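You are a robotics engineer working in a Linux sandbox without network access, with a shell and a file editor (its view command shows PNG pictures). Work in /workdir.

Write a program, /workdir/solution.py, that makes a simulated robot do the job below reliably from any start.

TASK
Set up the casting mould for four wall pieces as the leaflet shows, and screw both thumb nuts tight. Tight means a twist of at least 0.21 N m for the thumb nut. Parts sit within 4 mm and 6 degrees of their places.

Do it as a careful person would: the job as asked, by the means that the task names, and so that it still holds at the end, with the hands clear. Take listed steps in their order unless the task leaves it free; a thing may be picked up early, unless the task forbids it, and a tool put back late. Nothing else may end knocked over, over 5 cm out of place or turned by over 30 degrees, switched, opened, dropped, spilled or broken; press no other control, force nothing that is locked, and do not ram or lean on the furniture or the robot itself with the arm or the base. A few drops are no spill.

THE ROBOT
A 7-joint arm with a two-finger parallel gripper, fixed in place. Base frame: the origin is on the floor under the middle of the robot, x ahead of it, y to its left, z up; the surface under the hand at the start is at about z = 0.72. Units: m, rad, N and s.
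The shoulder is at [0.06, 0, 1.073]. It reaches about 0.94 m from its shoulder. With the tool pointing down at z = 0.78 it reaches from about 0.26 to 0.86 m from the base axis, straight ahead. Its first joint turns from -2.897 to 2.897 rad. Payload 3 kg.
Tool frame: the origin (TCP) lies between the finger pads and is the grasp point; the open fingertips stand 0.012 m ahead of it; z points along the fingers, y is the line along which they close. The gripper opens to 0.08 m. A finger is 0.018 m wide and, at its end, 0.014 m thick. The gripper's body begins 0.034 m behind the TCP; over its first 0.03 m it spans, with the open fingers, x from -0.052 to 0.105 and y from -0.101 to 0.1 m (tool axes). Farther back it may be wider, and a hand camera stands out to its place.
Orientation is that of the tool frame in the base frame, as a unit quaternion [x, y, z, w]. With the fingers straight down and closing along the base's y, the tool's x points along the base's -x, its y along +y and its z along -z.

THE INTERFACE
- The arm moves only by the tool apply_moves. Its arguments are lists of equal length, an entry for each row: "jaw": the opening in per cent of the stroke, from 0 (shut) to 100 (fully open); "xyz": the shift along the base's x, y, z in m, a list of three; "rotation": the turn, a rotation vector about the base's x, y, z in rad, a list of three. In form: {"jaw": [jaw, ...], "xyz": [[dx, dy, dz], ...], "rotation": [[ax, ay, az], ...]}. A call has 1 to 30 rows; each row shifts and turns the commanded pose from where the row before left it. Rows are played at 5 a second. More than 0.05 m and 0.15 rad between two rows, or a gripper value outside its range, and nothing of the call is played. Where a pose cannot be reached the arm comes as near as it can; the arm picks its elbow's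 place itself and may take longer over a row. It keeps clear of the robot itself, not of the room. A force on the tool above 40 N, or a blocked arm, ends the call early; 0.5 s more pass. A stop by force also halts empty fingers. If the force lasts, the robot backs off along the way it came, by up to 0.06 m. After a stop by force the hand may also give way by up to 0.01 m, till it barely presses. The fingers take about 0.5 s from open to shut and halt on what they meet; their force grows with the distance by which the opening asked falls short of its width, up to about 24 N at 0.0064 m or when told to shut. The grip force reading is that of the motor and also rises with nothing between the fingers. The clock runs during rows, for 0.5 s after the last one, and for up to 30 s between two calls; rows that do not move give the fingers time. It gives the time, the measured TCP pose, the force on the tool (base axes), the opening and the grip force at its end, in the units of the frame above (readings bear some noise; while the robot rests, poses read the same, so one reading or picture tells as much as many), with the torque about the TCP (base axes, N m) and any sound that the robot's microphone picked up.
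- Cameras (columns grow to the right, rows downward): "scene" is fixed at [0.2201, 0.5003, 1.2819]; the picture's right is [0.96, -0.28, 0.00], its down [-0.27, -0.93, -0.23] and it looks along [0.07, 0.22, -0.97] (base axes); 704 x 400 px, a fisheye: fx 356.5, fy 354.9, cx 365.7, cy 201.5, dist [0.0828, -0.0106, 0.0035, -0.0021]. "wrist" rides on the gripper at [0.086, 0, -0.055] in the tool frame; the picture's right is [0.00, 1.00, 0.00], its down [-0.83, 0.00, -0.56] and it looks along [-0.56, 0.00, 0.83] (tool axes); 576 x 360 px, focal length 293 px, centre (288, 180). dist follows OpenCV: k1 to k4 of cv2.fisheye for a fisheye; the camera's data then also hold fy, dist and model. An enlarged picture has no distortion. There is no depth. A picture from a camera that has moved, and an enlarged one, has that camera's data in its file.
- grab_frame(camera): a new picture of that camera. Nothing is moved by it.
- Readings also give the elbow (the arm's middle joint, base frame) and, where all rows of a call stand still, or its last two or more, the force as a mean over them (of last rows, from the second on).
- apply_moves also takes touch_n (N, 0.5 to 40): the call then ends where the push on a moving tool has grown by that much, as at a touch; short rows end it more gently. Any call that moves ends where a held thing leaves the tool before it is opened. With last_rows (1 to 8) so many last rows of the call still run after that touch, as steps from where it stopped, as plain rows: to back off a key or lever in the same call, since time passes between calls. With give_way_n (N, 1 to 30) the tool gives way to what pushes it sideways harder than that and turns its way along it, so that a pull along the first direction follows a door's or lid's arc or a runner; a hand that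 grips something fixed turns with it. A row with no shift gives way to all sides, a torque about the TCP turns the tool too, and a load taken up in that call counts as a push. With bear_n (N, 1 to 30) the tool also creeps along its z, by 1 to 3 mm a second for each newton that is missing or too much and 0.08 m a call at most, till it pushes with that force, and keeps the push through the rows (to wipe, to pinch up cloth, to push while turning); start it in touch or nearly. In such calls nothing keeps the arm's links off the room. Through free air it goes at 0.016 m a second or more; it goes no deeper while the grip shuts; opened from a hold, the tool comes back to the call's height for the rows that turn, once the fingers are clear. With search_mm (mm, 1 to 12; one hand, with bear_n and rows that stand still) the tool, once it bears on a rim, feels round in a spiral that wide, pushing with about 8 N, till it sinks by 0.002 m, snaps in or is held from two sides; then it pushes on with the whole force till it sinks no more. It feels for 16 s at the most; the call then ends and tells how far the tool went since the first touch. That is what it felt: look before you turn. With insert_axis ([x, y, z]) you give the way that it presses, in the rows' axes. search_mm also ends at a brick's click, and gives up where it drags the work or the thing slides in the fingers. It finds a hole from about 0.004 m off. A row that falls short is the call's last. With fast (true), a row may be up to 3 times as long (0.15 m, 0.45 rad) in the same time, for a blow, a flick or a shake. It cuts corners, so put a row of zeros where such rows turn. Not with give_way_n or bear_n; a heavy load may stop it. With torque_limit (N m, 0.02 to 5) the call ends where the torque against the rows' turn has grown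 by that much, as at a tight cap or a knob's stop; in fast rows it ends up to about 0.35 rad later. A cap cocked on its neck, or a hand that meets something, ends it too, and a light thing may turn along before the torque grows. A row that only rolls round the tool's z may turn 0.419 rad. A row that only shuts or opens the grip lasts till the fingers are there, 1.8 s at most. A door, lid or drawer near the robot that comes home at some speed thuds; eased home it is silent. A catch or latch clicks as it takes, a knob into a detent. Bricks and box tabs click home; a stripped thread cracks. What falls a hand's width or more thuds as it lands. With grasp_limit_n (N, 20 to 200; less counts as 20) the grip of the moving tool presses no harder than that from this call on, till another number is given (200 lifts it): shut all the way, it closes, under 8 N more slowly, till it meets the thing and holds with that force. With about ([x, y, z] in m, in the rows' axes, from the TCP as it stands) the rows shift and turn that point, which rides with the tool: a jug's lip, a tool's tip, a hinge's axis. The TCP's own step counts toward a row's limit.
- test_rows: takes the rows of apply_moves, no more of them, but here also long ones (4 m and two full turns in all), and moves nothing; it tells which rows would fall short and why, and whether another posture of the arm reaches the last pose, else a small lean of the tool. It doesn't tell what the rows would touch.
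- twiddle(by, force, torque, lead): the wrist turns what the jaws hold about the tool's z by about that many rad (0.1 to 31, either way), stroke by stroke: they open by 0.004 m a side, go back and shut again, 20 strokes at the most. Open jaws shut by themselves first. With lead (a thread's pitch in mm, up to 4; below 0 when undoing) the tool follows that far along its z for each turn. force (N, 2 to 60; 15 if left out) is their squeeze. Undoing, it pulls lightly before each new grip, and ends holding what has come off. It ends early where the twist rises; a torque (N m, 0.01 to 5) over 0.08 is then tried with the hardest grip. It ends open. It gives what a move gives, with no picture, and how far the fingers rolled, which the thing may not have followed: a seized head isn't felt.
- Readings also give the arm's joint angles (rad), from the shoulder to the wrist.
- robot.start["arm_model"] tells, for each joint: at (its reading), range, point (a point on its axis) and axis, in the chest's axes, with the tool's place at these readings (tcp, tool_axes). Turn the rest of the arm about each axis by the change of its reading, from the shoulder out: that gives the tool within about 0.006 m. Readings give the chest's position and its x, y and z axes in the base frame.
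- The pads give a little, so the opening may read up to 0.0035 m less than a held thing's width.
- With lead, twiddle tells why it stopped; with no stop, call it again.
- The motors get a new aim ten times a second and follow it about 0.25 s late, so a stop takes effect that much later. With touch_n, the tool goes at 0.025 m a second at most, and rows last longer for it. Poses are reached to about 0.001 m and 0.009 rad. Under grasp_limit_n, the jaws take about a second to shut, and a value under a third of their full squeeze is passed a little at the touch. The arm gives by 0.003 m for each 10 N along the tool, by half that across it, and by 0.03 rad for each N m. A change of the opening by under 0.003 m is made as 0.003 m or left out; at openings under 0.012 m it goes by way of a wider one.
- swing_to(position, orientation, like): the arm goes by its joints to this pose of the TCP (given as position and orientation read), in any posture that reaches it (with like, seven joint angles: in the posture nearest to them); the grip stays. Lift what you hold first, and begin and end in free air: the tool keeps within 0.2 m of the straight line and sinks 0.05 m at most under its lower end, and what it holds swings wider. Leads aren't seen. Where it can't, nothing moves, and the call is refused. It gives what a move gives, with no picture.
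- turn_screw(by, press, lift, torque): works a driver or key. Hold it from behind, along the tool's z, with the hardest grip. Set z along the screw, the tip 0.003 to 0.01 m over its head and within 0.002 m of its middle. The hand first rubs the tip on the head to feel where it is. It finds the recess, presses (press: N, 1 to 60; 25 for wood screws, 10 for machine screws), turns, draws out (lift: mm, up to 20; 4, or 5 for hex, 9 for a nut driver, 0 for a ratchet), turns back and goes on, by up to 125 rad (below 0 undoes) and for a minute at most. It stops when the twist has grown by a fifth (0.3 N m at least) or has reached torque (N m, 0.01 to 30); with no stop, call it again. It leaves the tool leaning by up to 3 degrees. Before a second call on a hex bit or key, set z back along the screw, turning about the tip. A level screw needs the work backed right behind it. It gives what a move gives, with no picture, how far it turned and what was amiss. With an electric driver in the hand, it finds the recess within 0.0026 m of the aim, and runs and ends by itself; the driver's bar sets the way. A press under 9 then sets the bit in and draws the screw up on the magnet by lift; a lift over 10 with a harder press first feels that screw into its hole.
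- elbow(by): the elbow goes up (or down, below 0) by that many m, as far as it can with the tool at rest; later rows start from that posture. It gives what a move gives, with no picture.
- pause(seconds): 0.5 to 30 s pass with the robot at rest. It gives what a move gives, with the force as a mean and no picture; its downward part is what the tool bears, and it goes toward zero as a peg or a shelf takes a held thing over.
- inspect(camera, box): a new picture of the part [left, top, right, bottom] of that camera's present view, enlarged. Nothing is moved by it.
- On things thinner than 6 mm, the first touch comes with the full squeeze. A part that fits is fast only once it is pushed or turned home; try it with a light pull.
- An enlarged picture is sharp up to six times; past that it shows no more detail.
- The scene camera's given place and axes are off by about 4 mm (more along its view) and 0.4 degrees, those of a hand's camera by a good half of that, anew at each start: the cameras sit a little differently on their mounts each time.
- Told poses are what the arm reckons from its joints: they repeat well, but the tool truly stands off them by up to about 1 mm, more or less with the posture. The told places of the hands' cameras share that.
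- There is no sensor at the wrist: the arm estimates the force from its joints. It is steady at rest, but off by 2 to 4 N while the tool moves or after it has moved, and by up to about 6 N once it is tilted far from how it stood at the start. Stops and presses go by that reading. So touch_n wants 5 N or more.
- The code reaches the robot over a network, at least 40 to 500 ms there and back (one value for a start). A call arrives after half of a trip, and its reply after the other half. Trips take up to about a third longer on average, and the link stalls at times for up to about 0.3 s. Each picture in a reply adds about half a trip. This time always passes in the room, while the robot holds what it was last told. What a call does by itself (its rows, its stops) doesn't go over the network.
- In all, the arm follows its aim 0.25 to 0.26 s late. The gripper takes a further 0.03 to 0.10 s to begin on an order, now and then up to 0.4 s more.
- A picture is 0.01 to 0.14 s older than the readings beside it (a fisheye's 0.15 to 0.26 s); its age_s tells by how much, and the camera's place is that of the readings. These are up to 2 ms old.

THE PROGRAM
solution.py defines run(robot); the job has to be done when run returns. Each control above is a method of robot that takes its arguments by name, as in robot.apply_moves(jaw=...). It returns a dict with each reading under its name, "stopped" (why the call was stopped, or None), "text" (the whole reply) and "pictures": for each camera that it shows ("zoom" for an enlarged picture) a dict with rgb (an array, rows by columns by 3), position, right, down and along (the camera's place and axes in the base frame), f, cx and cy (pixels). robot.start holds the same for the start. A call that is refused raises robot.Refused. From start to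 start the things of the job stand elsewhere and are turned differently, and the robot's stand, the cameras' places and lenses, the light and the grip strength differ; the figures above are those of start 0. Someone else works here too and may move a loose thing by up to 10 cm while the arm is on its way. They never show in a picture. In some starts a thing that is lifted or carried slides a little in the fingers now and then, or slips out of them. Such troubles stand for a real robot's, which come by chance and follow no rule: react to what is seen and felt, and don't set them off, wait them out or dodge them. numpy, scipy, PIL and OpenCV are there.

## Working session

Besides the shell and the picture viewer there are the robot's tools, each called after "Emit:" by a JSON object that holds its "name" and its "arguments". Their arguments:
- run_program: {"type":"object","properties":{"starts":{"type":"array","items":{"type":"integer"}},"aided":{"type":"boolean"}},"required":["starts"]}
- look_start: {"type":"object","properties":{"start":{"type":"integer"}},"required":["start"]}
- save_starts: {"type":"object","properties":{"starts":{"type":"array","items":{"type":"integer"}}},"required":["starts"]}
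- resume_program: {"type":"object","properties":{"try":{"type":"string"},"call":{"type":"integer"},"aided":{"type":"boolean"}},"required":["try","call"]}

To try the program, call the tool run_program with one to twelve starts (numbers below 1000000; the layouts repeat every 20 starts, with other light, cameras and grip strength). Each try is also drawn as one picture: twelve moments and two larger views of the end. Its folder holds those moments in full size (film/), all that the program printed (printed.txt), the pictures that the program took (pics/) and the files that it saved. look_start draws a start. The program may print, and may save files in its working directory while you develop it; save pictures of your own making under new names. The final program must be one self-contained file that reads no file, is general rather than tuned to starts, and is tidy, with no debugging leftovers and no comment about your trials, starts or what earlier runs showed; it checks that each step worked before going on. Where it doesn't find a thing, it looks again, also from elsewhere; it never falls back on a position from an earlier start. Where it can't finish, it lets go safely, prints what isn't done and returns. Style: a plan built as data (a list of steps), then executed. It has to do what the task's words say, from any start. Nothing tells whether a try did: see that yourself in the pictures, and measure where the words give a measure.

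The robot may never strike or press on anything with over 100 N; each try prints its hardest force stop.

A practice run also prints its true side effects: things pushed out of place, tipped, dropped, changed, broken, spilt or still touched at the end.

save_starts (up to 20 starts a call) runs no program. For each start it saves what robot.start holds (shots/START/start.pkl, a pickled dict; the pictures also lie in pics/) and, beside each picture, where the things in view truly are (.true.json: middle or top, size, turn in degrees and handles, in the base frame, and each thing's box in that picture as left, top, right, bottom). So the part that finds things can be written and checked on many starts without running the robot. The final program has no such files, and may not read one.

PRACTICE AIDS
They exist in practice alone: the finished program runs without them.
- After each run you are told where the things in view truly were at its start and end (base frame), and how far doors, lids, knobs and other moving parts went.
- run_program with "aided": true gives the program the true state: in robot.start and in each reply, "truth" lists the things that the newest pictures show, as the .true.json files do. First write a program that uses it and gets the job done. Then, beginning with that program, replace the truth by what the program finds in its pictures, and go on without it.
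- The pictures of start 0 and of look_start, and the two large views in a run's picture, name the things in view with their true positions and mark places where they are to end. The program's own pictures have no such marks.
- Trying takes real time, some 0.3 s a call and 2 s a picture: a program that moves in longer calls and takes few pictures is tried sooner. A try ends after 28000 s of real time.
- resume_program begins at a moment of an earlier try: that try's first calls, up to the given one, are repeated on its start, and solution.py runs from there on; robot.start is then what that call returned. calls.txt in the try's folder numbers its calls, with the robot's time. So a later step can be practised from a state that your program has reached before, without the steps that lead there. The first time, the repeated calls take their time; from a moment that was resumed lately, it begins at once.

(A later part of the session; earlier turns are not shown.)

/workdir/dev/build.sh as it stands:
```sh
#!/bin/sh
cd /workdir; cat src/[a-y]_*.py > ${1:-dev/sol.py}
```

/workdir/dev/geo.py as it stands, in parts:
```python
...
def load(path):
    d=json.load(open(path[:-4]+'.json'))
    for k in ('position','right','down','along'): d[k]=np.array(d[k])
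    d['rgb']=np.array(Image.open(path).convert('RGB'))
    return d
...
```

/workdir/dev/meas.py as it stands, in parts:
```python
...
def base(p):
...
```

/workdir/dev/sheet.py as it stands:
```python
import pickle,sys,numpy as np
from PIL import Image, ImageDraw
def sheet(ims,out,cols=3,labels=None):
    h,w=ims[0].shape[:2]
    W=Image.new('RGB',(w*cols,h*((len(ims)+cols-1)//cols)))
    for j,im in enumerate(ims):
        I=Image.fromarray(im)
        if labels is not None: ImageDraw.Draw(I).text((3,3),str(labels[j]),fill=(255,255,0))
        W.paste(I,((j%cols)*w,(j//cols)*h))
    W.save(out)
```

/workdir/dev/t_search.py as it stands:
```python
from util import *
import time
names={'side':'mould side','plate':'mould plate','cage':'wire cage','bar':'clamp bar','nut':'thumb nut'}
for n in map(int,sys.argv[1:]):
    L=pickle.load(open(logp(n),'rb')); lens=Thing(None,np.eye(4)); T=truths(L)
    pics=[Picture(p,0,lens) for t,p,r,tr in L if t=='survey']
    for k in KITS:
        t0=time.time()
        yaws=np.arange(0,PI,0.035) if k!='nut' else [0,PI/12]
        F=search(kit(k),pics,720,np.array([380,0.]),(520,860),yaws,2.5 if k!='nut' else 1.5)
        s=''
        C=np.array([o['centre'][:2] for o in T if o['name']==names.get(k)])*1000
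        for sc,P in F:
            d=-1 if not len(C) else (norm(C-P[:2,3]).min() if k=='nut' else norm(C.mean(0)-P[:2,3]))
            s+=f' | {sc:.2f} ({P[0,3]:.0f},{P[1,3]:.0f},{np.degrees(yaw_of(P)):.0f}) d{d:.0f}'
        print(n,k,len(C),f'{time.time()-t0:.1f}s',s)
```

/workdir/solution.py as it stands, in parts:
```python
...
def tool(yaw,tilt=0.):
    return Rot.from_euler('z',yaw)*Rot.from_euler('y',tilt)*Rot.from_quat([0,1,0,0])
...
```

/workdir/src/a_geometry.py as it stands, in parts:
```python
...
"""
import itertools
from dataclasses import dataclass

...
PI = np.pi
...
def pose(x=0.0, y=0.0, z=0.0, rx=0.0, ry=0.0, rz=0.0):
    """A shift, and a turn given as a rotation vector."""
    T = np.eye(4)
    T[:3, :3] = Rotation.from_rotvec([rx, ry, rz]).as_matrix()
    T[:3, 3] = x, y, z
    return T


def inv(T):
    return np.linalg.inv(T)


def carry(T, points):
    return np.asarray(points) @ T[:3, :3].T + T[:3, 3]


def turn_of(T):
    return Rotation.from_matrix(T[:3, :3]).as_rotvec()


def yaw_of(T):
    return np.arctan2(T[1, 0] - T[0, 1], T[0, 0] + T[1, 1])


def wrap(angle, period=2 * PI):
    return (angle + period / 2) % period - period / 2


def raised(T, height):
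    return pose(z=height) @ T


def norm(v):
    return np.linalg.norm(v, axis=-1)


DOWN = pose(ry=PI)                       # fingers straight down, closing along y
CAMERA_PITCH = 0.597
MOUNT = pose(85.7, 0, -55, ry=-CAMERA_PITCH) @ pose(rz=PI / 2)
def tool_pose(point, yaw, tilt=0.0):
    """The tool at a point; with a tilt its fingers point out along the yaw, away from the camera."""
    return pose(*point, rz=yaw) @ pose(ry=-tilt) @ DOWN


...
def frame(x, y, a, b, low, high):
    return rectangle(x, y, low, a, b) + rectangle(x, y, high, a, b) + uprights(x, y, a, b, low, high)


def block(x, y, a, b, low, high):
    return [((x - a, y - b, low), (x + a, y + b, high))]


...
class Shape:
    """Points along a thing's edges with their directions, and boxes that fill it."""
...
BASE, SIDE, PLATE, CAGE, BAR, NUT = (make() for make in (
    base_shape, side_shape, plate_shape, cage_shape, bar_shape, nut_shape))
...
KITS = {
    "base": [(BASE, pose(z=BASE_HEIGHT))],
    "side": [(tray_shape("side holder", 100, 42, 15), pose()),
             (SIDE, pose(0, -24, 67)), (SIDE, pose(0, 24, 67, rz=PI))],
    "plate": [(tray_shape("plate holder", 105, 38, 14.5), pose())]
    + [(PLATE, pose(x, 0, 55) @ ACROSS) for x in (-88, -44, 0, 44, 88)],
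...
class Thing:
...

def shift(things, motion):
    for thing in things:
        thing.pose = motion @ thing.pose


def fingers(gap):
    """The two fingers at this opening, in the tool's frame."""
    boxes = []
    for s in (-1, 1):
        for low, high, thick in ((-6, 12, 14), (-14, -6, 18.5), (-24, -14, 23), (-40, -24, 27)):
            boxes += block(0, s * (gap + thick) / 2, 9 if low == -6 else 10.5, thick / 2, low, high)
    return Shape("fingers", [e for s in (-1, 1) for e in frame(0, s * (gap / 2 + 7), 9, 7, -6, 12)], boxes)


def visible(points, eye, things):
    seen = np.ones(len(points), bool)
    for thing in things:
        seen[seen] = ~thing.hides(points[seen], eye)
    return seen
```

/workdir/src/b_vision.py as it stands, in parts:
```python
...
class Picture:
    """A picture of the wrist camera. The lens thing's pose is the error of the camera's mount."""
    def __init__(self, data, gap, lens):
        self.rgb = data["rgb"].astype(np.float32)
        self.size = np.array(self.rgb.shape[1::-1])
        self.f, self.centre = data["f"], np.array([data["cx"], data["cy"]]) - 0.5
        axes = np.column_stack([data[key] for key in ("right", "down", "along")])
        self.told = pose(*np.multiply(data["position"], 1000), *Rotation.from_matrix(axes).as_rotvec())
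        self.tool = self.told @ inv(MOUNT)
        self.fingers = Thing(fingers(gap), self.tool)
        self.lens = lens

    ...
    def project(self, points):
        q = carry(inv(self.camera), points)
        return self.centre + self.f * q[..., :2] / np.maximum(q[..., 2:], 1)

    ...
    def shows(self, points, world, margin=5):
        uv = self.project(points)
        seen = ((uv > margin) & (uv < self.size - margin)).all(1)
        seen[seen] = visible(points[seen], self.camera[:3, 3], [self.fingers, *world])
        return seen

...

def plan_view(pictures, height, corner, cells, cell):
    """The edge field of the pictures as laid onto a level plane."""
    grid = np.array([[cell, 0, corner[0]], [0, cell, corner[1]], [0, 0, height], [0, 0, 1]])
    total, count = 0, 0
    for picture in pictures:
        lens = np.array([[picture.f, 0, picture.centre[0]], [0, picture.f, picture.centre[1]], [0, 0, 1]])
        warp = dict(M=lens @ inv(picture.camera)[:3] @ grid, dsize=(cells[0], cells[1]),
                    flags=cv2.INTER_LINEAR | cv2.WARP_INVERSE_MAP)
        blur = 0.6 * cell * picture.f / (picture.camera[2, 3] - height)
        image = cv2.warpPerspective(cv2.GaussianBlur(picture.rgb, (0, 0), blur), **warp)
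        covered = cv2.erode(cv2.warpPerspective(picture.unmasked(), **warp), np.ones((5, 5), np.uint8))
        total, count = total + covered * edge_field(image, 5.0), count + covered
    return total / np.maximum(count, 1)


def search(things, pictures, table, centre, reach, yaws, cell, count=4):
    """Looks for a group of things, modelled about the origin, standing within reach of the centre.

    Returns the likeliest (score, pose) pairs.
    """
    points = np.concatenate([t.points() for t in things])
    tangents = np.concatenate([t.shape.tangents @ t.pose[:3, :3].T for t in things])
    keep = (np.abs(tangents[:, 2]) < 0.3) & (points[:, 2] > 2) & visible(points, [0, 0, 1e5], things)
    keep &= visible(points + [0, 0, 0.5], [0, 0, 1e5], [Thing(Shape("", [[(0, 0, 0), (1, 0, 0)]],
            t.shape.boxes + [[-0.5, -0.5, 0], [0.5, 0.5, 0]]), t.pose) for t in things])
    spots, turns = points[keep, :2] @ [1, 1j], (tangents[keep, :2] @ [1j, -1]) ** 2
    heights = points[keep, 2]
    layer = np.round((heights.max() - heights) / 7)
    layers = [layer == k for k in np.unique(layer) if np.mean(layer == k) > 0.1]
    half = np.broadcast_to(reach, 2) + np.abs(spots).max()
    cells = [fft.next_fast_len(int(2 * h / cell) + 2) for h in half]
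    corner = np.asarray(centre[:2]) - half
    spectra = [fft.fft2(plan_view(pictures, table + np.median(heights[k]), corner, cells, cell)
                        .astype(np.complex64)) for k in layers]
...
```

View /tmp/s.png

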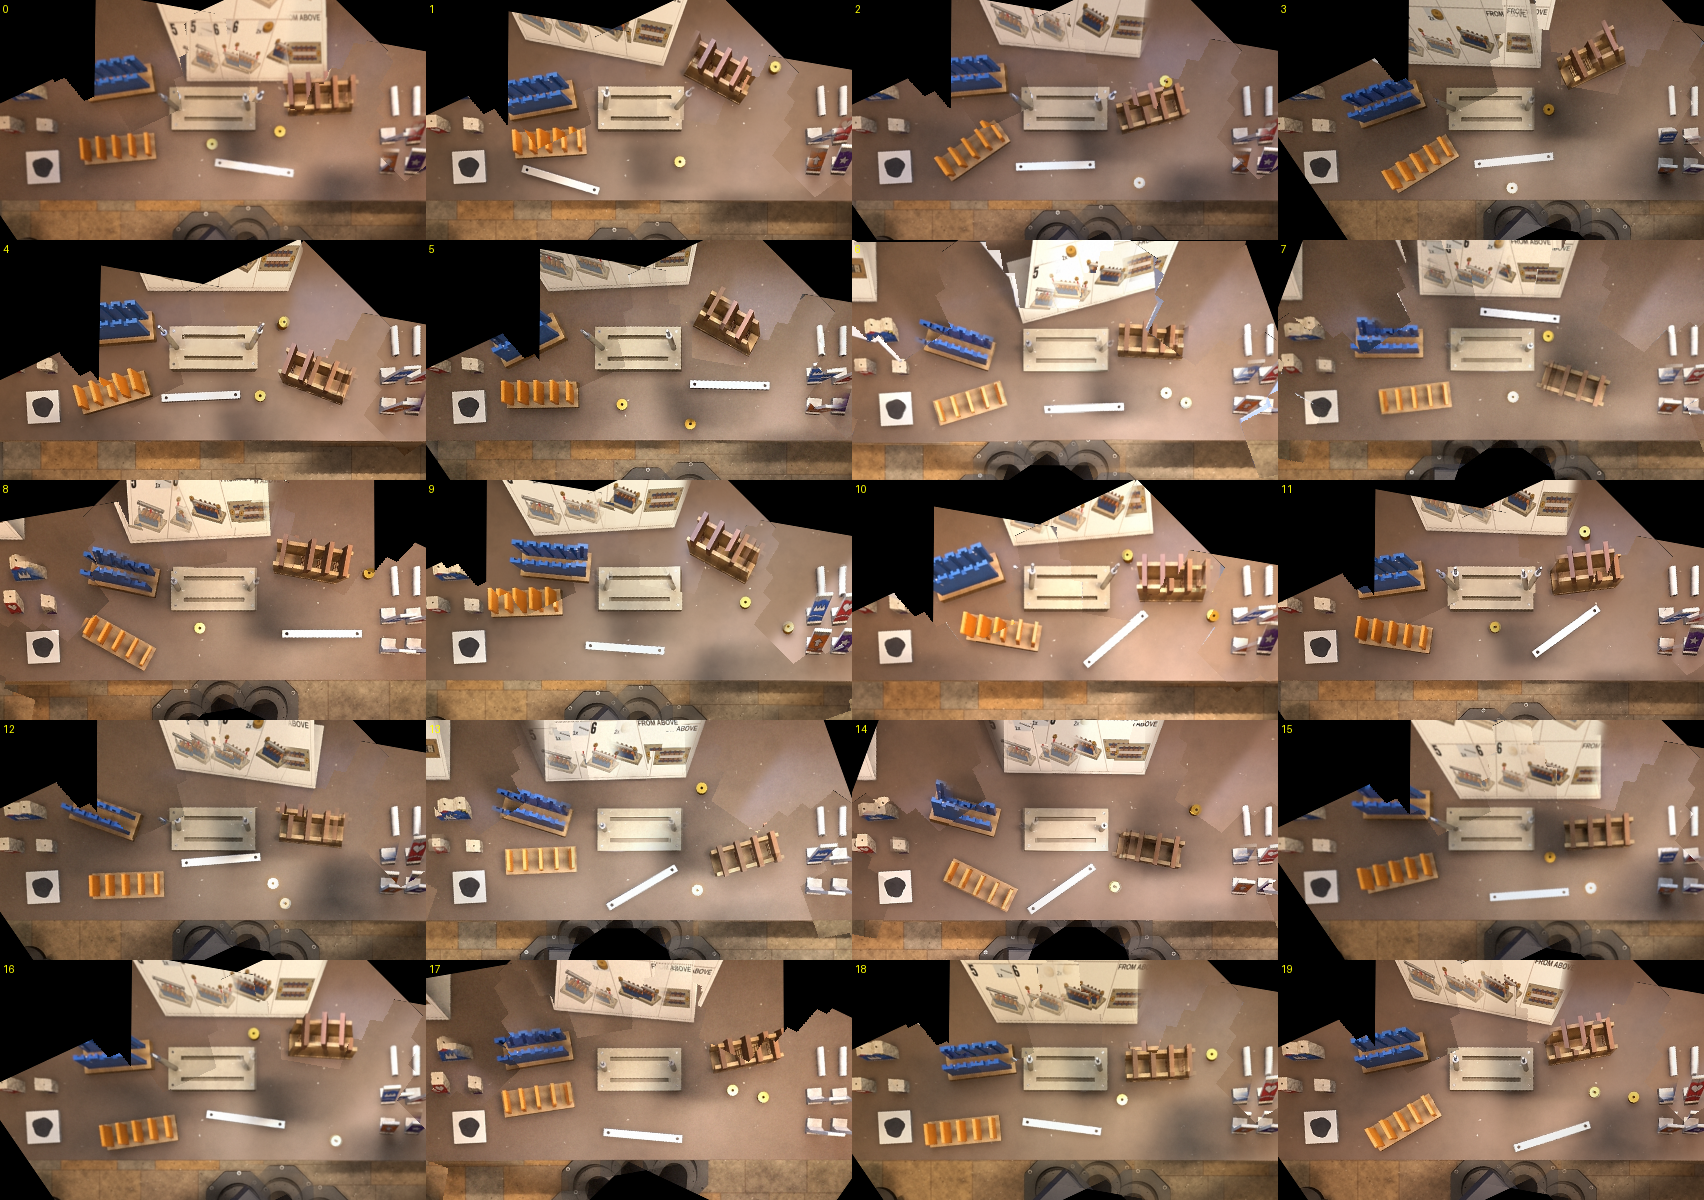

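```bash
cd /workdir/dev; cat > /tmp/a.py <<'EOF'
import sys,pickle,numpy as np
sys.path.insert(0,'/workdir/dev')
from sheet import sheet
ims=[]
import cv2
for n in (2,6,7,8,12,13,14,17):
    s=pickle.load(open(f'/workdir/shots/{n}/start.pkl','rb')); ims.append(cv2.resize(s['pictures']['scene']['rgb'],(704,400)))
sheet(ims,'/tmp/s.png',2,(2,6,7,8,12,13,14,17))
EOF
python /tmp/a.py
```

```text
(no output)
```

View /tmp/s.png

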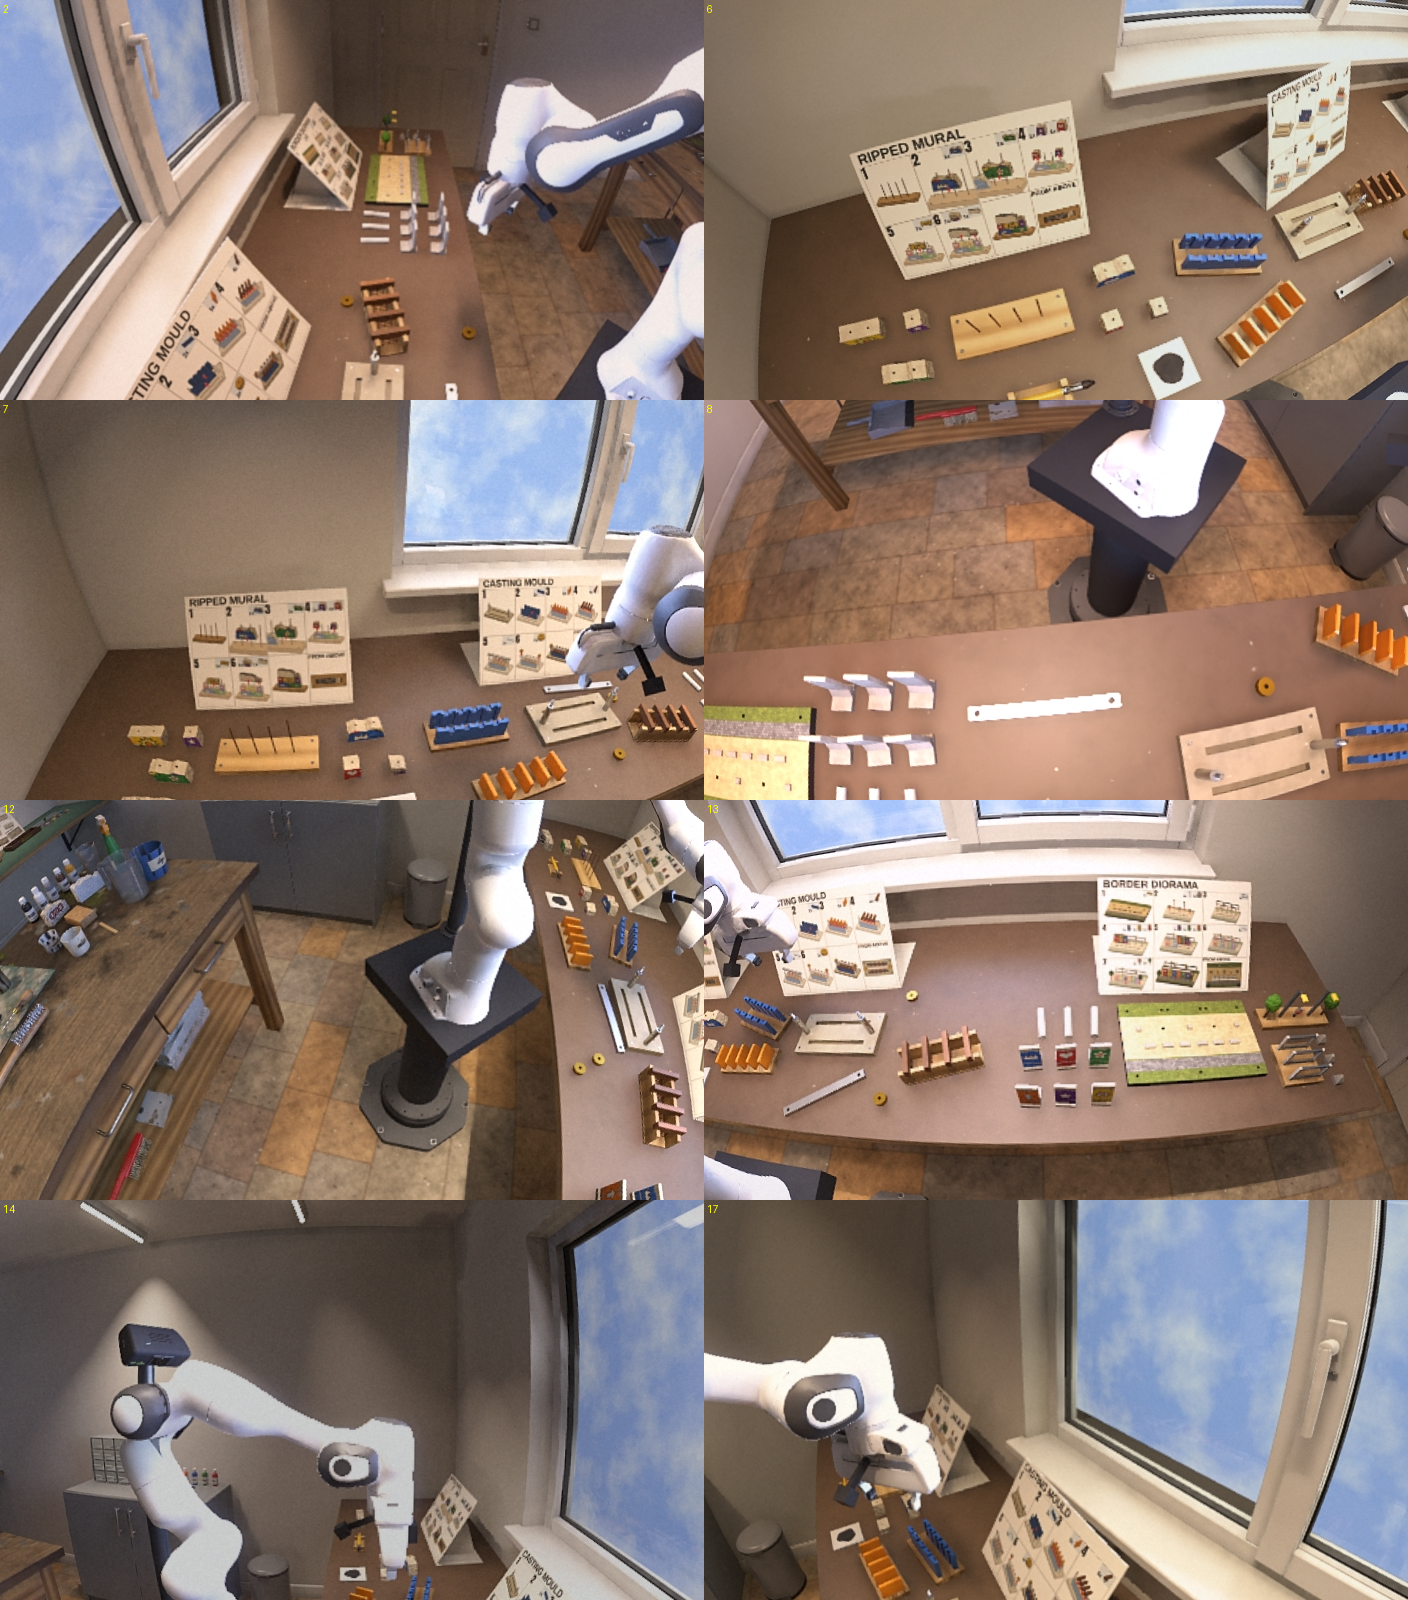

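```bash
cd /workdir; df -h . | tail -1; ls runs/008_start0/pics | head -8; python - <<'EOF'
import re
s=open('src/b_vision.py').read()
s=s.replace('''def plan_view(pictures, height, corner, cells, cell):
    """The edge field of the pictures as laid onto a level plane."""''','''def plan_view(pictures, height, corner, cells, cell, least=1):
    """The mean edge field of the pictures laid onto a level plane; fainter where few of them see it."""''')
s=s.replace("return total / np.maximum(count, 1)\n",'''return total / np.maximum(count, least)


def relief(pictures, table, centre, reach, cell=3.0):
    """Points over the table at which the edges of several pictures meet: all that stands up from it."""
    corner, cells = centre[:2] - reach, [int(2 * reach / cell)] * 2
    points = []
    for height in table + np.arange(30, 290, 10):
        rows, columns = np.nonzero(np.abs(plan_view(pictures, height, corner, cells, cell, 4)) > 0.55)
        points.append(np.column_stack([corner[0] + cell * columns, corner[1] + cell * rows, rows * 0 + height]))
    cubes, counts = np.unique(np.round(np.concatenate(points) / 10), axis=0, return_counts=True)
    return 10 * cubes[counts > 2]
''')
s=s.replace('''    keep = (np.abs(tangents[:, 2]) < 0.3) & (points[:, 2] > 2) & visible(points, [0, 0, 1e5], things)
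    keep &= visible(points + [0, 0, 0.5], [0, 0, 1e5], [Thing(Shape("", [[(0, 0, 0), (1, 0, 0)]],
            t.shape.boxes + [[-0.5, -0.5, 0], [0.5, 0.5, 0]]), t.pose) for t in things])
''','''    keep = np.abs(tangents[:, 2]) < 0.3
    for x, y in itertools.product((-2e4, 2e4), repeat=2):
        keep &= visible(points, [x, y, 1e5], things)
''')
s=s.replace('''    points = np.concatenate([t.points() for t in things])
    tangents = np.concatenate([t.shape.tangents @ t.pose[:3, :3].T for t in things])
''','''    points, tangents = edges_of(things)
''').replace('''        points = np.concatenate([t.points() for t in things])
        tangents = np.concatenate([t.shape.tangents @ t.pose[:3, :3].T for t in things])
''','''        points, tangents = edges_of(things)
''')
open('src/b_vision.py','w').write(s)
s=open('src/a_geometry.py').read()
s=s.replace('''def shift(things''','''def edges_of(things):
    return (np.concatenate([t.points() for t in things]),
            np.concatenate([t.shape.tangents @ t.pose[:3, :3].T for t in things]))


def shift(things''')
s=s.replace('''def fingers(gap):''','''@functools.lru_cache(maxsize=None)
def fingers(gap):''').replace("import itertools\n","import functools\nimport itertools\n")
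s=s.replace('''    return Shape("fingers", [e for s in (-1, 1) for e in frame(0, s * (gap / 2 + 7), 9, 7, -6, 12)], boxes)
''','''    return Shape("fingers", [e for s in (-1, 1) for e in frame(0, s * (gap / 2 + 7), 9, 7, -6, 12)], boxes, 9)


def body_shape():
    """The gripper's body, the camera and the wrist, in the tool's frame."""
    parts = [(0, 0, 30, 102, -48, -34), (0, 0, 45, 104, -105, -48), (72, 0, 40, 22, -115, -44),
             (0, 0, 65, 65, -260, -105)]
    return Shape("body", [e for p in parts[:3] for e in frame(*p)], [b for p in parts for b in block(*p)], 30)


BODY = body_shape()
''')
open('src/a_geometry.py','w').write(s)
s=open('src/b_vision.py').read()
s=s.replace("Thing(fingers(gap), self.tool)","Thing(fingers(round(gap)), self.tool)")
open('src/b_vision.py','w').write(s)
EOF
cat > src/c_arm.py <<'EOF'


# ---------------------------------------------------------------- the arm

class Trouble(Exception):
    """The job can't go on."""


class Setback(Exception):
    """This go at a step has failed; the step can be begun anew."""


SHOULDER = np.array([60.0, 0.0, 1073.0])
ROLL_MIDDLE, ROLL_ROOM = 0.82, 2.55      # the last joint's range, as the tool's yaw from the radial


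def bearing(point):
    return np.arctan2(point[1], point[0] - SHOULDER[0])


def roll_of(tool):
    return wrap(yaw_of(tool @ DOWN) - bearing(tool[:3, 3]) - ROLL_MIDDLE)


def stretch(tool):
    """The distance from the shoulder to the wrist; the straight arm spans 720."""
    x, y, z = carry(inv(tool), SHOULDER) + [0, 0, 210]
    return np.hypot(np.hypot(x, y) - 88, z)


def line(start, goal, step):
    """Poses along a straight line, turning the way round that the last joint allows."""
    yaw_a, yaw_b = (roll_of(T) + bearing(T[:3, 3]) + ROLL_MIDDLE for T in (start, goal))
    lean_a, lean_b = pose(rz=-yaw_a) @ start, pose(rz=-yaw_b) @ goal
    lean = turn_of(inv(lean_a) @ lean_b)
    way = goal[:3, 3] - start[:3, 3]
    count = int(max(norm(way) / step, (abs(yaw_b - yaw_a) + norm(lean)) / 0.13)) + 1
    poses = []
    for share in np.linspace(0, 1, count + 1):
        T = pose(rz=yaw_a + share * (yaw_b - yaw_a)) @ lean_a @ pose(0, 0, 0, *(share * lean))
        T[:3, 3] = start[:3, 3] + share * way
        poses.append(T)
    return poses


class Arm:
    """The robot's controls, in poses and mm."""

    def __init__(self, robot):
        self.robot = robot
        self.lens = Thing(None, np.eye(4))
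        self.note(robot.start)
        self.aim, self.opening = self.pose, self.gap

    def note(self, reply):
        turn = Rotation.from_quat(reply["orientation"]).as_rotvec()
        self.pose = pose(*np.multiply(reply["position"], 1000), *turn)
        self.gap = reply["finger_gap"] * 1000
        return reply

    def rows(self, poses):
        pairs = list(zip(poses, poses[1:]))
        return dict(jaw=[float(np.clip(self.opening / 0.8, 0, 100))] * len(pairs),
                    xyz=[((b - a)[:3, 3] / 1000).tolist() for a, b in pairs],
                    rotation=[turn_of(b @ inv(a)).tolist() for a, b in pairs])

    def follow(self, poses, **options):
        """Moves through the poses. Returns why it was stopped, or None."""
        poses = poses + poses[-1:]
        for first in range(0, len(poses) - 1, 30):
            reply = self.note(self.robot.apply_moves(**self.rows(poses[first:first + 31]), **options))
            if reply["stopped"]:
                self.aim = self.pose
                return reply["stopped"]
        miss = inv(poses[-1]) @ self.pose
        self.aim = poses[-1] if norm(miss[:3, 3]) < 4 and norm(turn_of(miss)) < 0.03 else self.pose
        return None

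    def move(self, goal, step=40, **options):
        return self.follow(line(self.aim, goal, step), **options)

    def reaches(self, goals):
        poses = [self.aim]
        for goal in goals:
            poses += line(poses[-1], goal, 1000)[::-4][::-1]
        return "every row is in reach" in self.robot.test_rows(**self.rows(poses[:31]))["text"]

    def grip(self, opening):
        self.opening = opening
        self.note(self.robot.apply_moves(**self.rows([self.aim] * 4)))

    def look(self, *subjects):
        """A picture, and an enlarged one of each set of points."""
        whole = Picture(self.robot.grab_frame(camera="wrist")["pictures"]["wrist"], self.gap, self.lens)
        pictures = [whole]
        for points in subjects:
            uv = whole.project(points[whole.shows(points, [], 0)])
            if len(uv):
                share = np.clip((np.ptp(uv, axis=0) + 30) / whole.size, 0.2, 0.6).max()
                half = whole.size * share / 2
                middle = np.clip((uv.min(0) + uv.max(0)) / 2, half, whole.size - half)
                reply = self.robot.inspect(camera="wrist", box=np.r_[middle - half, middle + half].tolist())
                pictures.append(Picture(reply["pictures"]["zoom"], self.gap, self.lens))
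        return pictures
EOF
cat > dev/z_survey.py <<'EOF'


import pickle
def run(robot):
    arm=Arm(robot); log=[]
    def view(b,r,pitch,h=1230):
        T=tool_pose((0,0,0),b,CAMERA_PITCH+pitch); T[:3,3]=[60+r*np.cos(b),r*np.sin(b),h]-(T@MOUNT)[:3,3]
        s=arm.move(T); print(round(b,2),r,s,np.round((arm.pose-T)[:3,3],1),round(stretch(T)))
        return arm.look()[0]
    arm.opening=80
    arm.move(raised(arm.pose,1150-arm.pose[2,3]))
    b0=bearing(arm.pose[:3,3])
    for b in sorted(np.radians([-60,-30,0,30,60]),key=lambda b:abs(b-0.6*b0)):
        p=view(b,400,0.25); log.append(('find',p))
        F=search([Thing(s,q) for s,q in KITS['base']],[p],720,np.array([380,0.]),(520,860),np.arange(0,PI,0.035),2.5)
        print([(round(float(s),2),np.round(P[:2,3])) for s,P in F[:2]])
        if F[0][0]>0.6: break
    c=F[0][1][:3,3]; b0=bearing(c); base=Thing(BASE,F[0][1]@pose(z=20))
    a=yaw_of(F[0][1])+PI/2; a=b0+wrap(a-b0,PI)
    for dy,tilt,h,back in((0,0,130,10),(-PI/2,0,150,30),(PI/2,0,150,30),(0,0.5,150,10)):
        T=tool_pose((0,0,0),a+dy,tilt); cam=T@MOUNT
        T[:3,3]=c+[0,0,20+20]-cam[:3,2]*270-cam[:3,3]
        s=arm.move(T); print('cal',s,np.round((arm.pose-T)[:3,3],1),round(stretch(T)),np.round(T[:3,3]-c))
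        P=base.points(); x=BASE.points[:,0]
        for p in arm.look(P[x<0],P[x>0]): log.append(('cal',p))
    arm.move(raised(arm.pose,1100-arm.pose[2,3]))
    for i,d in enumerate(np.linspace(-0.95,0.95,10)):
        log.append(('survey',view(b0+d,(340,520)[i%2],(0.36,0.1)[i%2])))
    pickle.dump([(t,dict(rgb=p.rgb.astype(np.uint8),f=p.f,cx=p.centre[0]+.5,cy=p.centre[1]+.5,position=p.told[:3,3]/1000,right=p.told[:3,0],down=p.told[:3,1],along=p.told[:3,2])) for t,p in log],open('log.pkl','wb'))
EOF
dev/build.sh; cat dev/sol.py dev/z_survey.py > solution.py; cd dev; python t_search.py 7
```

```text
/dev/vda        252G  2.2G   79G   3% /
000_scene.json
000_scene.png
000_wrist.json
000_wrist.png
003_wrist.json
003_wrist.png
004_zoom.json
004_zoom.png
7 base 0 1.0s  | 0.85 (521,36,90) d-1 | 0.62 (521,11,90) d-1 | 0.62 (521,61,90) d-1 | 0.50 (521,86,90) d-1
7 side 2 1.3s  | 0.45 (542,344,90) d3 | 0.33 (504,9,88) d338 | 0.33 (504,62,90) d286 | 0.31 (542,9,90) d337
7 plate 5 1.6s  | 0.80 (381,266,96) d5 | 0.65 (386,224,96) d46 | 0.63 (376,311,96) d42 | 0.49 (391,179,96) d91
7 cage 4 1.3s  | 0.54 (416,-209,72) d4 | 0.41 (429,-164,72) d43 | 0.40 (401,-256,74) d53 | 0.30 (716,-111,0) d315
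7 bar 1 1.2s  | 0.85 (624,-48,84) d5 | 0.66 (474,44,88) d173 | 0.65 (624,-23,84) d21 | 0.65 (619,-73,84) d30
7 nut 2 0.5s  | 0.85 (384,-27,15) d4 | 0.63 (561,-132,0) d5 | 0.46 (381,-708,0) d608 | 0.45 (497,716,0) d747
```

Emit:
{"name": "run_program", "arguments": {"starts": [0,6]}}

```text
start 0: the program ran to its end; ended at 56 s after 48 calls; force stops 0; side effects: none; picture: runs/010_start0/film.png
truly, at the start (base frame, m): mould side middle [0.256, 0.699, 0.756], turned -37.0 degrees; mould side middle [0.285, 0.738, 0.756], turned 143.0 degrees; mould plate middle [0.063, 0.638, 0.75], turned -40.0 degrees; mould plate middle [0.096, 0.609, 0.75], turned -40.0 degrees; mould plate middle [0.13, 0.581, 0.75], turned -40.0 degrees; mould plate middle [0.164, 0.553, 0.75], turned -40.0 degrees; mould plate middle [0.197, 0.524, 0.75], turned -40.0 degrees; wire cage middle [0.598, 0.309, 0.758], turned -42.0 degrees; wire cage middle [0.633, 0.277, 0.758], turned -42.0 degrees; wire cage middle [0.669, 0.245, 0.758], turned -42.0 degrees; wire cage middle [0.705, 0.212, 0.758], turned -42.0 degrees; clamp bar middle [0.374, 0.259, 0.726], turned -53.0 degrees; thumb nut middle [0.503, 0.281, 0.728], turned 119.0 degrees; thumb nut middle [0.333, 0.398, 0.728], turned 161.0 degrees; plate holder middle [0.13, 0.581, 0.727], turned -40.0 degrees; wash tile middle [-0.071, 0.707, 0.724], turned -42.0 degrees
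truly, at the end (base frame, m): mould side middle [0.256, 0.699, 0.756], turned -37.0 degrees; mould side middle [0.285, 0.738, 0.756], turned 143.0 degrees; mould plate middle [0.063, 0.638, 0.75], turned -40.0 degrees; mould plate middle [0.096, 0.609, 0.75], turned -40.0 degrees; mould plate middle [0.13, 0.581, 0.75], turned -40.0 degrees; mould plate middle [0.164, 0.553, 0.75], turned -40.0 degrees; mould plate middle [0.197, 0.524, 0.75], turned -40.0 degrees; wire cage middle [0.598, 0.309, 0.758], turned -42.0 degrees; wire cage middle [0.633, 0.277, 0.758], turned -42.0 degrees; wire cage middle [0.669, 0.245, 0.758], turned -42.0 degrees; wire cage middle [0.705, 0.212, 0.758], turned -42.0 degrees; clamp bar middle [0.374, 0.259, 0.726], turned -53.0 degrees; thumb nut middle [0.503, 0.281, 0.728], turned 119.0 degrees; thumb nut middle [0.333, 0.398, 0.728], turned 161.0 degrees
1.05 400 None [ 0.5 -0.3 -0.3] 382
[(0.42, array([ -99., -829.])), (0.4, array([ -92., -804.]))]
0.52 400 None [0.7 0.1 0.2] 382
[(0.28, array([838., 831.])), (0.24, array([858., 816.]))]
0.0 400 None [ 0.2 -0.4  0. ] 382
[(0.0, array([-139., -859.])), (0.0, array([-114., -859.]))]
-0.52 400 None [-0.1 -0.2  0.7] 382
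[(0.09, array([ 896., -659.])), (0.08, array([ 813., -734.]))]
-1.05 400 None [-0.2  0.2  0.5] 382
[(0.13, array([ 898., -832.])), (0.1, array([ 823., -729.]))]
cal None [-224.1  145.2  136.5] 1029 [-46.  47. 208.]
cal None [-316.5  147.5  136.2] 1098 [ 47.  46. 208.]
cal None [-221.6  239.4  135.1] 1095 [-47. -46. 208.]
cal None [-171.6   93.3  184.4] 866 [-97. 100. 156.]
-1.73 340 None [-0.9  0.5  0. ] 324
-1.52 520 None [-0.  -0.4 -0.2] 501
-1.31 340 None [-0.3 -0.4 -0.8] 324
-1.1 520 None [-0.5 -0.4 -1.2] 501
-0.89 340 None [-0.9 -0.3 -0.6] 324
-0.68 520 None [-0.1  0.2 -0.8] 501
-0.46 340 None [-0.9 -0.3  0. ] 324
-0.25 520 None [-0.3  0.1 -0.9] 501
-0.04 340 None [-0.9  0.  -0.7] 324
0.17 520 None [-0.2 -0.6 -0.8] 501

start 6: the program ran to its end; ended at 57 s after 49 calls; force stops 0; side effects: none; picture: runs/010_start6/film.png
truly, at the start (base frame, m): mould side middle [0.56, 0.263, 0.756], turned -108.0 degrees; mould side middle [0.606, 0.249, 0.756], turned 72.0 degrees; mould plate middle [0.391, 0.31, 0.75], turned -73.0 degrees; mould plate middle [0.403, 0.268, 0.75], turned -73.0 degrees; mould plate middle [0.416, 0.226, 0.75], turned -73.0 degrees; mould plate middle [0.429, 0.184, 0.75], turned -73.0 degrees; mould plate middle [0.442, 0.142, 0.75], turned -73.0 degrees; wire cage middle [0.588, -0.239, 0.758], turned -93.0 degrees; wire cage middle [0.586, -0.287, 0.758], turned -93.0 degrees; wire cage middle [0.583, -0.335, 0.758], turned -93.0 degrees; wire cage middle [0.58, -0.383, 0.758], turned -93.0 degrees; clamp bar middle [0.398, -0.114, 0.726], turned -88.0 degrees; thumb nut middle [0.441, -0.357, 0.728], turned 45.0 degrees; thumb nut middle [0.412, -0.415, 0.728], turned 5.0 degrees; cage holder middle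 [0.584, -0.311, 0.746], turned -93.0 degrees; orange wall segment middle [0.403, -0.579, 0.766], turned -94.0 degrees
truly, at the end (base frame, m): mould side middle [0.56, 0.263, 0.756], turned -108.0 degrees; mould side middle [0.606, 0.249, 0.756], turned 72.0 degrees; mould plate middle [0.391, 0.31, 0.75], turned -73.0 degrees; mould plate middle [0.403, 0.268, 0.75], turned -73.0 degrees; mould plate middle [0.416, 0.226, 0.75], turned -73.0 degrees; mould plate middle [0.429, 0.184, 0.75], turned -73.0 degrees; mould plate middle [0.442, 0.142, 0.75], turned -73.0 degrees; wire cage middle [0.588, -0.239, 0.758], turned -93.0 degrees; wire cage middle [0.586, -0.287, 0.758], turned -93.0 degrees; wire cage middle [0.583, -0.335, 0.758], turned -93.0 degrees; wire cage middle [0.58, -0.383, 0.758], turned -93.0 degrees; clamp bar middle [0.398, -0.114, 0.726], turned -88.0 degrees; thumb nut middle [0.441, -0.357, 0.728], turned 45.0 degrees; thumb nut middle [0.412, -0.415, 0.728], turned 5.0 degrees
-0.52 400 None [-1.1  0.3 -0.1] 382
[(0.27, array([ 848., -819.])), (0.27, array([ 868., -834.]))]
0.0 400 None [-1.6  0.7 -0.3] 382
[(0.0, array([-139., -859.])), (0.0, array([-114., -859.]))]
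-1.05 400 None [-1.8 -0.3  0.1] 382
[(0.29, array([ 878., -762.])), (0.29, array([ 851., -749.]))]
0.52 400 None [-1.8  0.4 -0.4] 382
[(0.27, array([851., 858.])), (0.27, array([821., 833.]))]
1.05 400 None [-2.6 -0.3  0.2] 382
[(0.27, array([776., 858.])), (0.27, array([843., 858.]))]
cal None [-169.4 -186.3  136.3] 1005 [-64.  16. 208.]
cal None [-241.5 -227.5  130.9] 1091 [ 16.  64. 208.]
cal None [-208.9  -99.1  128.5] 973 [-16. -64. 208.]
cal None [ -90.1 -196.2  179.9] 948 [-135.   33.  156.]
-0.07 340 None [-0.3  0.3 -0.7] 324
0.14 520 None [-0.6  1.2 -0.3] 501
0.35 340 None [-0.8  0.9 -0.5] 324
0.56 520 None [-0.9  0.8 -0.3] 501
0.77 340 None [-0.4  0.2 -0.5] 324
0.98 520 None [-0.6  0.6 -1. ] 501
1.19 340 None [-0.5  0.2 -0.6] 324
1.4 520 None [-0.8  0.6 -1.1] 501
1.61 340 None [-0.5  0.2 -0.3] 324
1.83 520 None [-0.3  0.4 -1.5] 501
```

```bash
cd /workdir; python - <<'EOF'
s=open('dev/z_survey.py').read()
s=s.replace("CAMERA_PITCH+pitch","pitch-CAMERA_PITCH").replace("view(b,400,0.25)","view(b,380,0.3)").replace("(0,0.5,150,10)","(0,-0.5,150,10)")
s=s.replace("    c=F[0][1][:3,3];","    if F[0][0]<0.55: print('no base'); return\n    c=F[0][1][:3,3];")
s=s.replace("(340,520)[i%2],(0.36,0.1)[i%2]","(330,510)[i%2],(0.4,0.2)[i%2]")
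s=s.replace("s=arm.move(T); print(round(b,2),r,s,np.round((arm.pose-T)[:3,3],1),round(stretch(T)))","s=arm.move(T)")
open('dev/z_survey.py','w').write(s)
EOF
cat dev/sol.py dev/z_survey.py > solution.py
```

```text
(no output)
```

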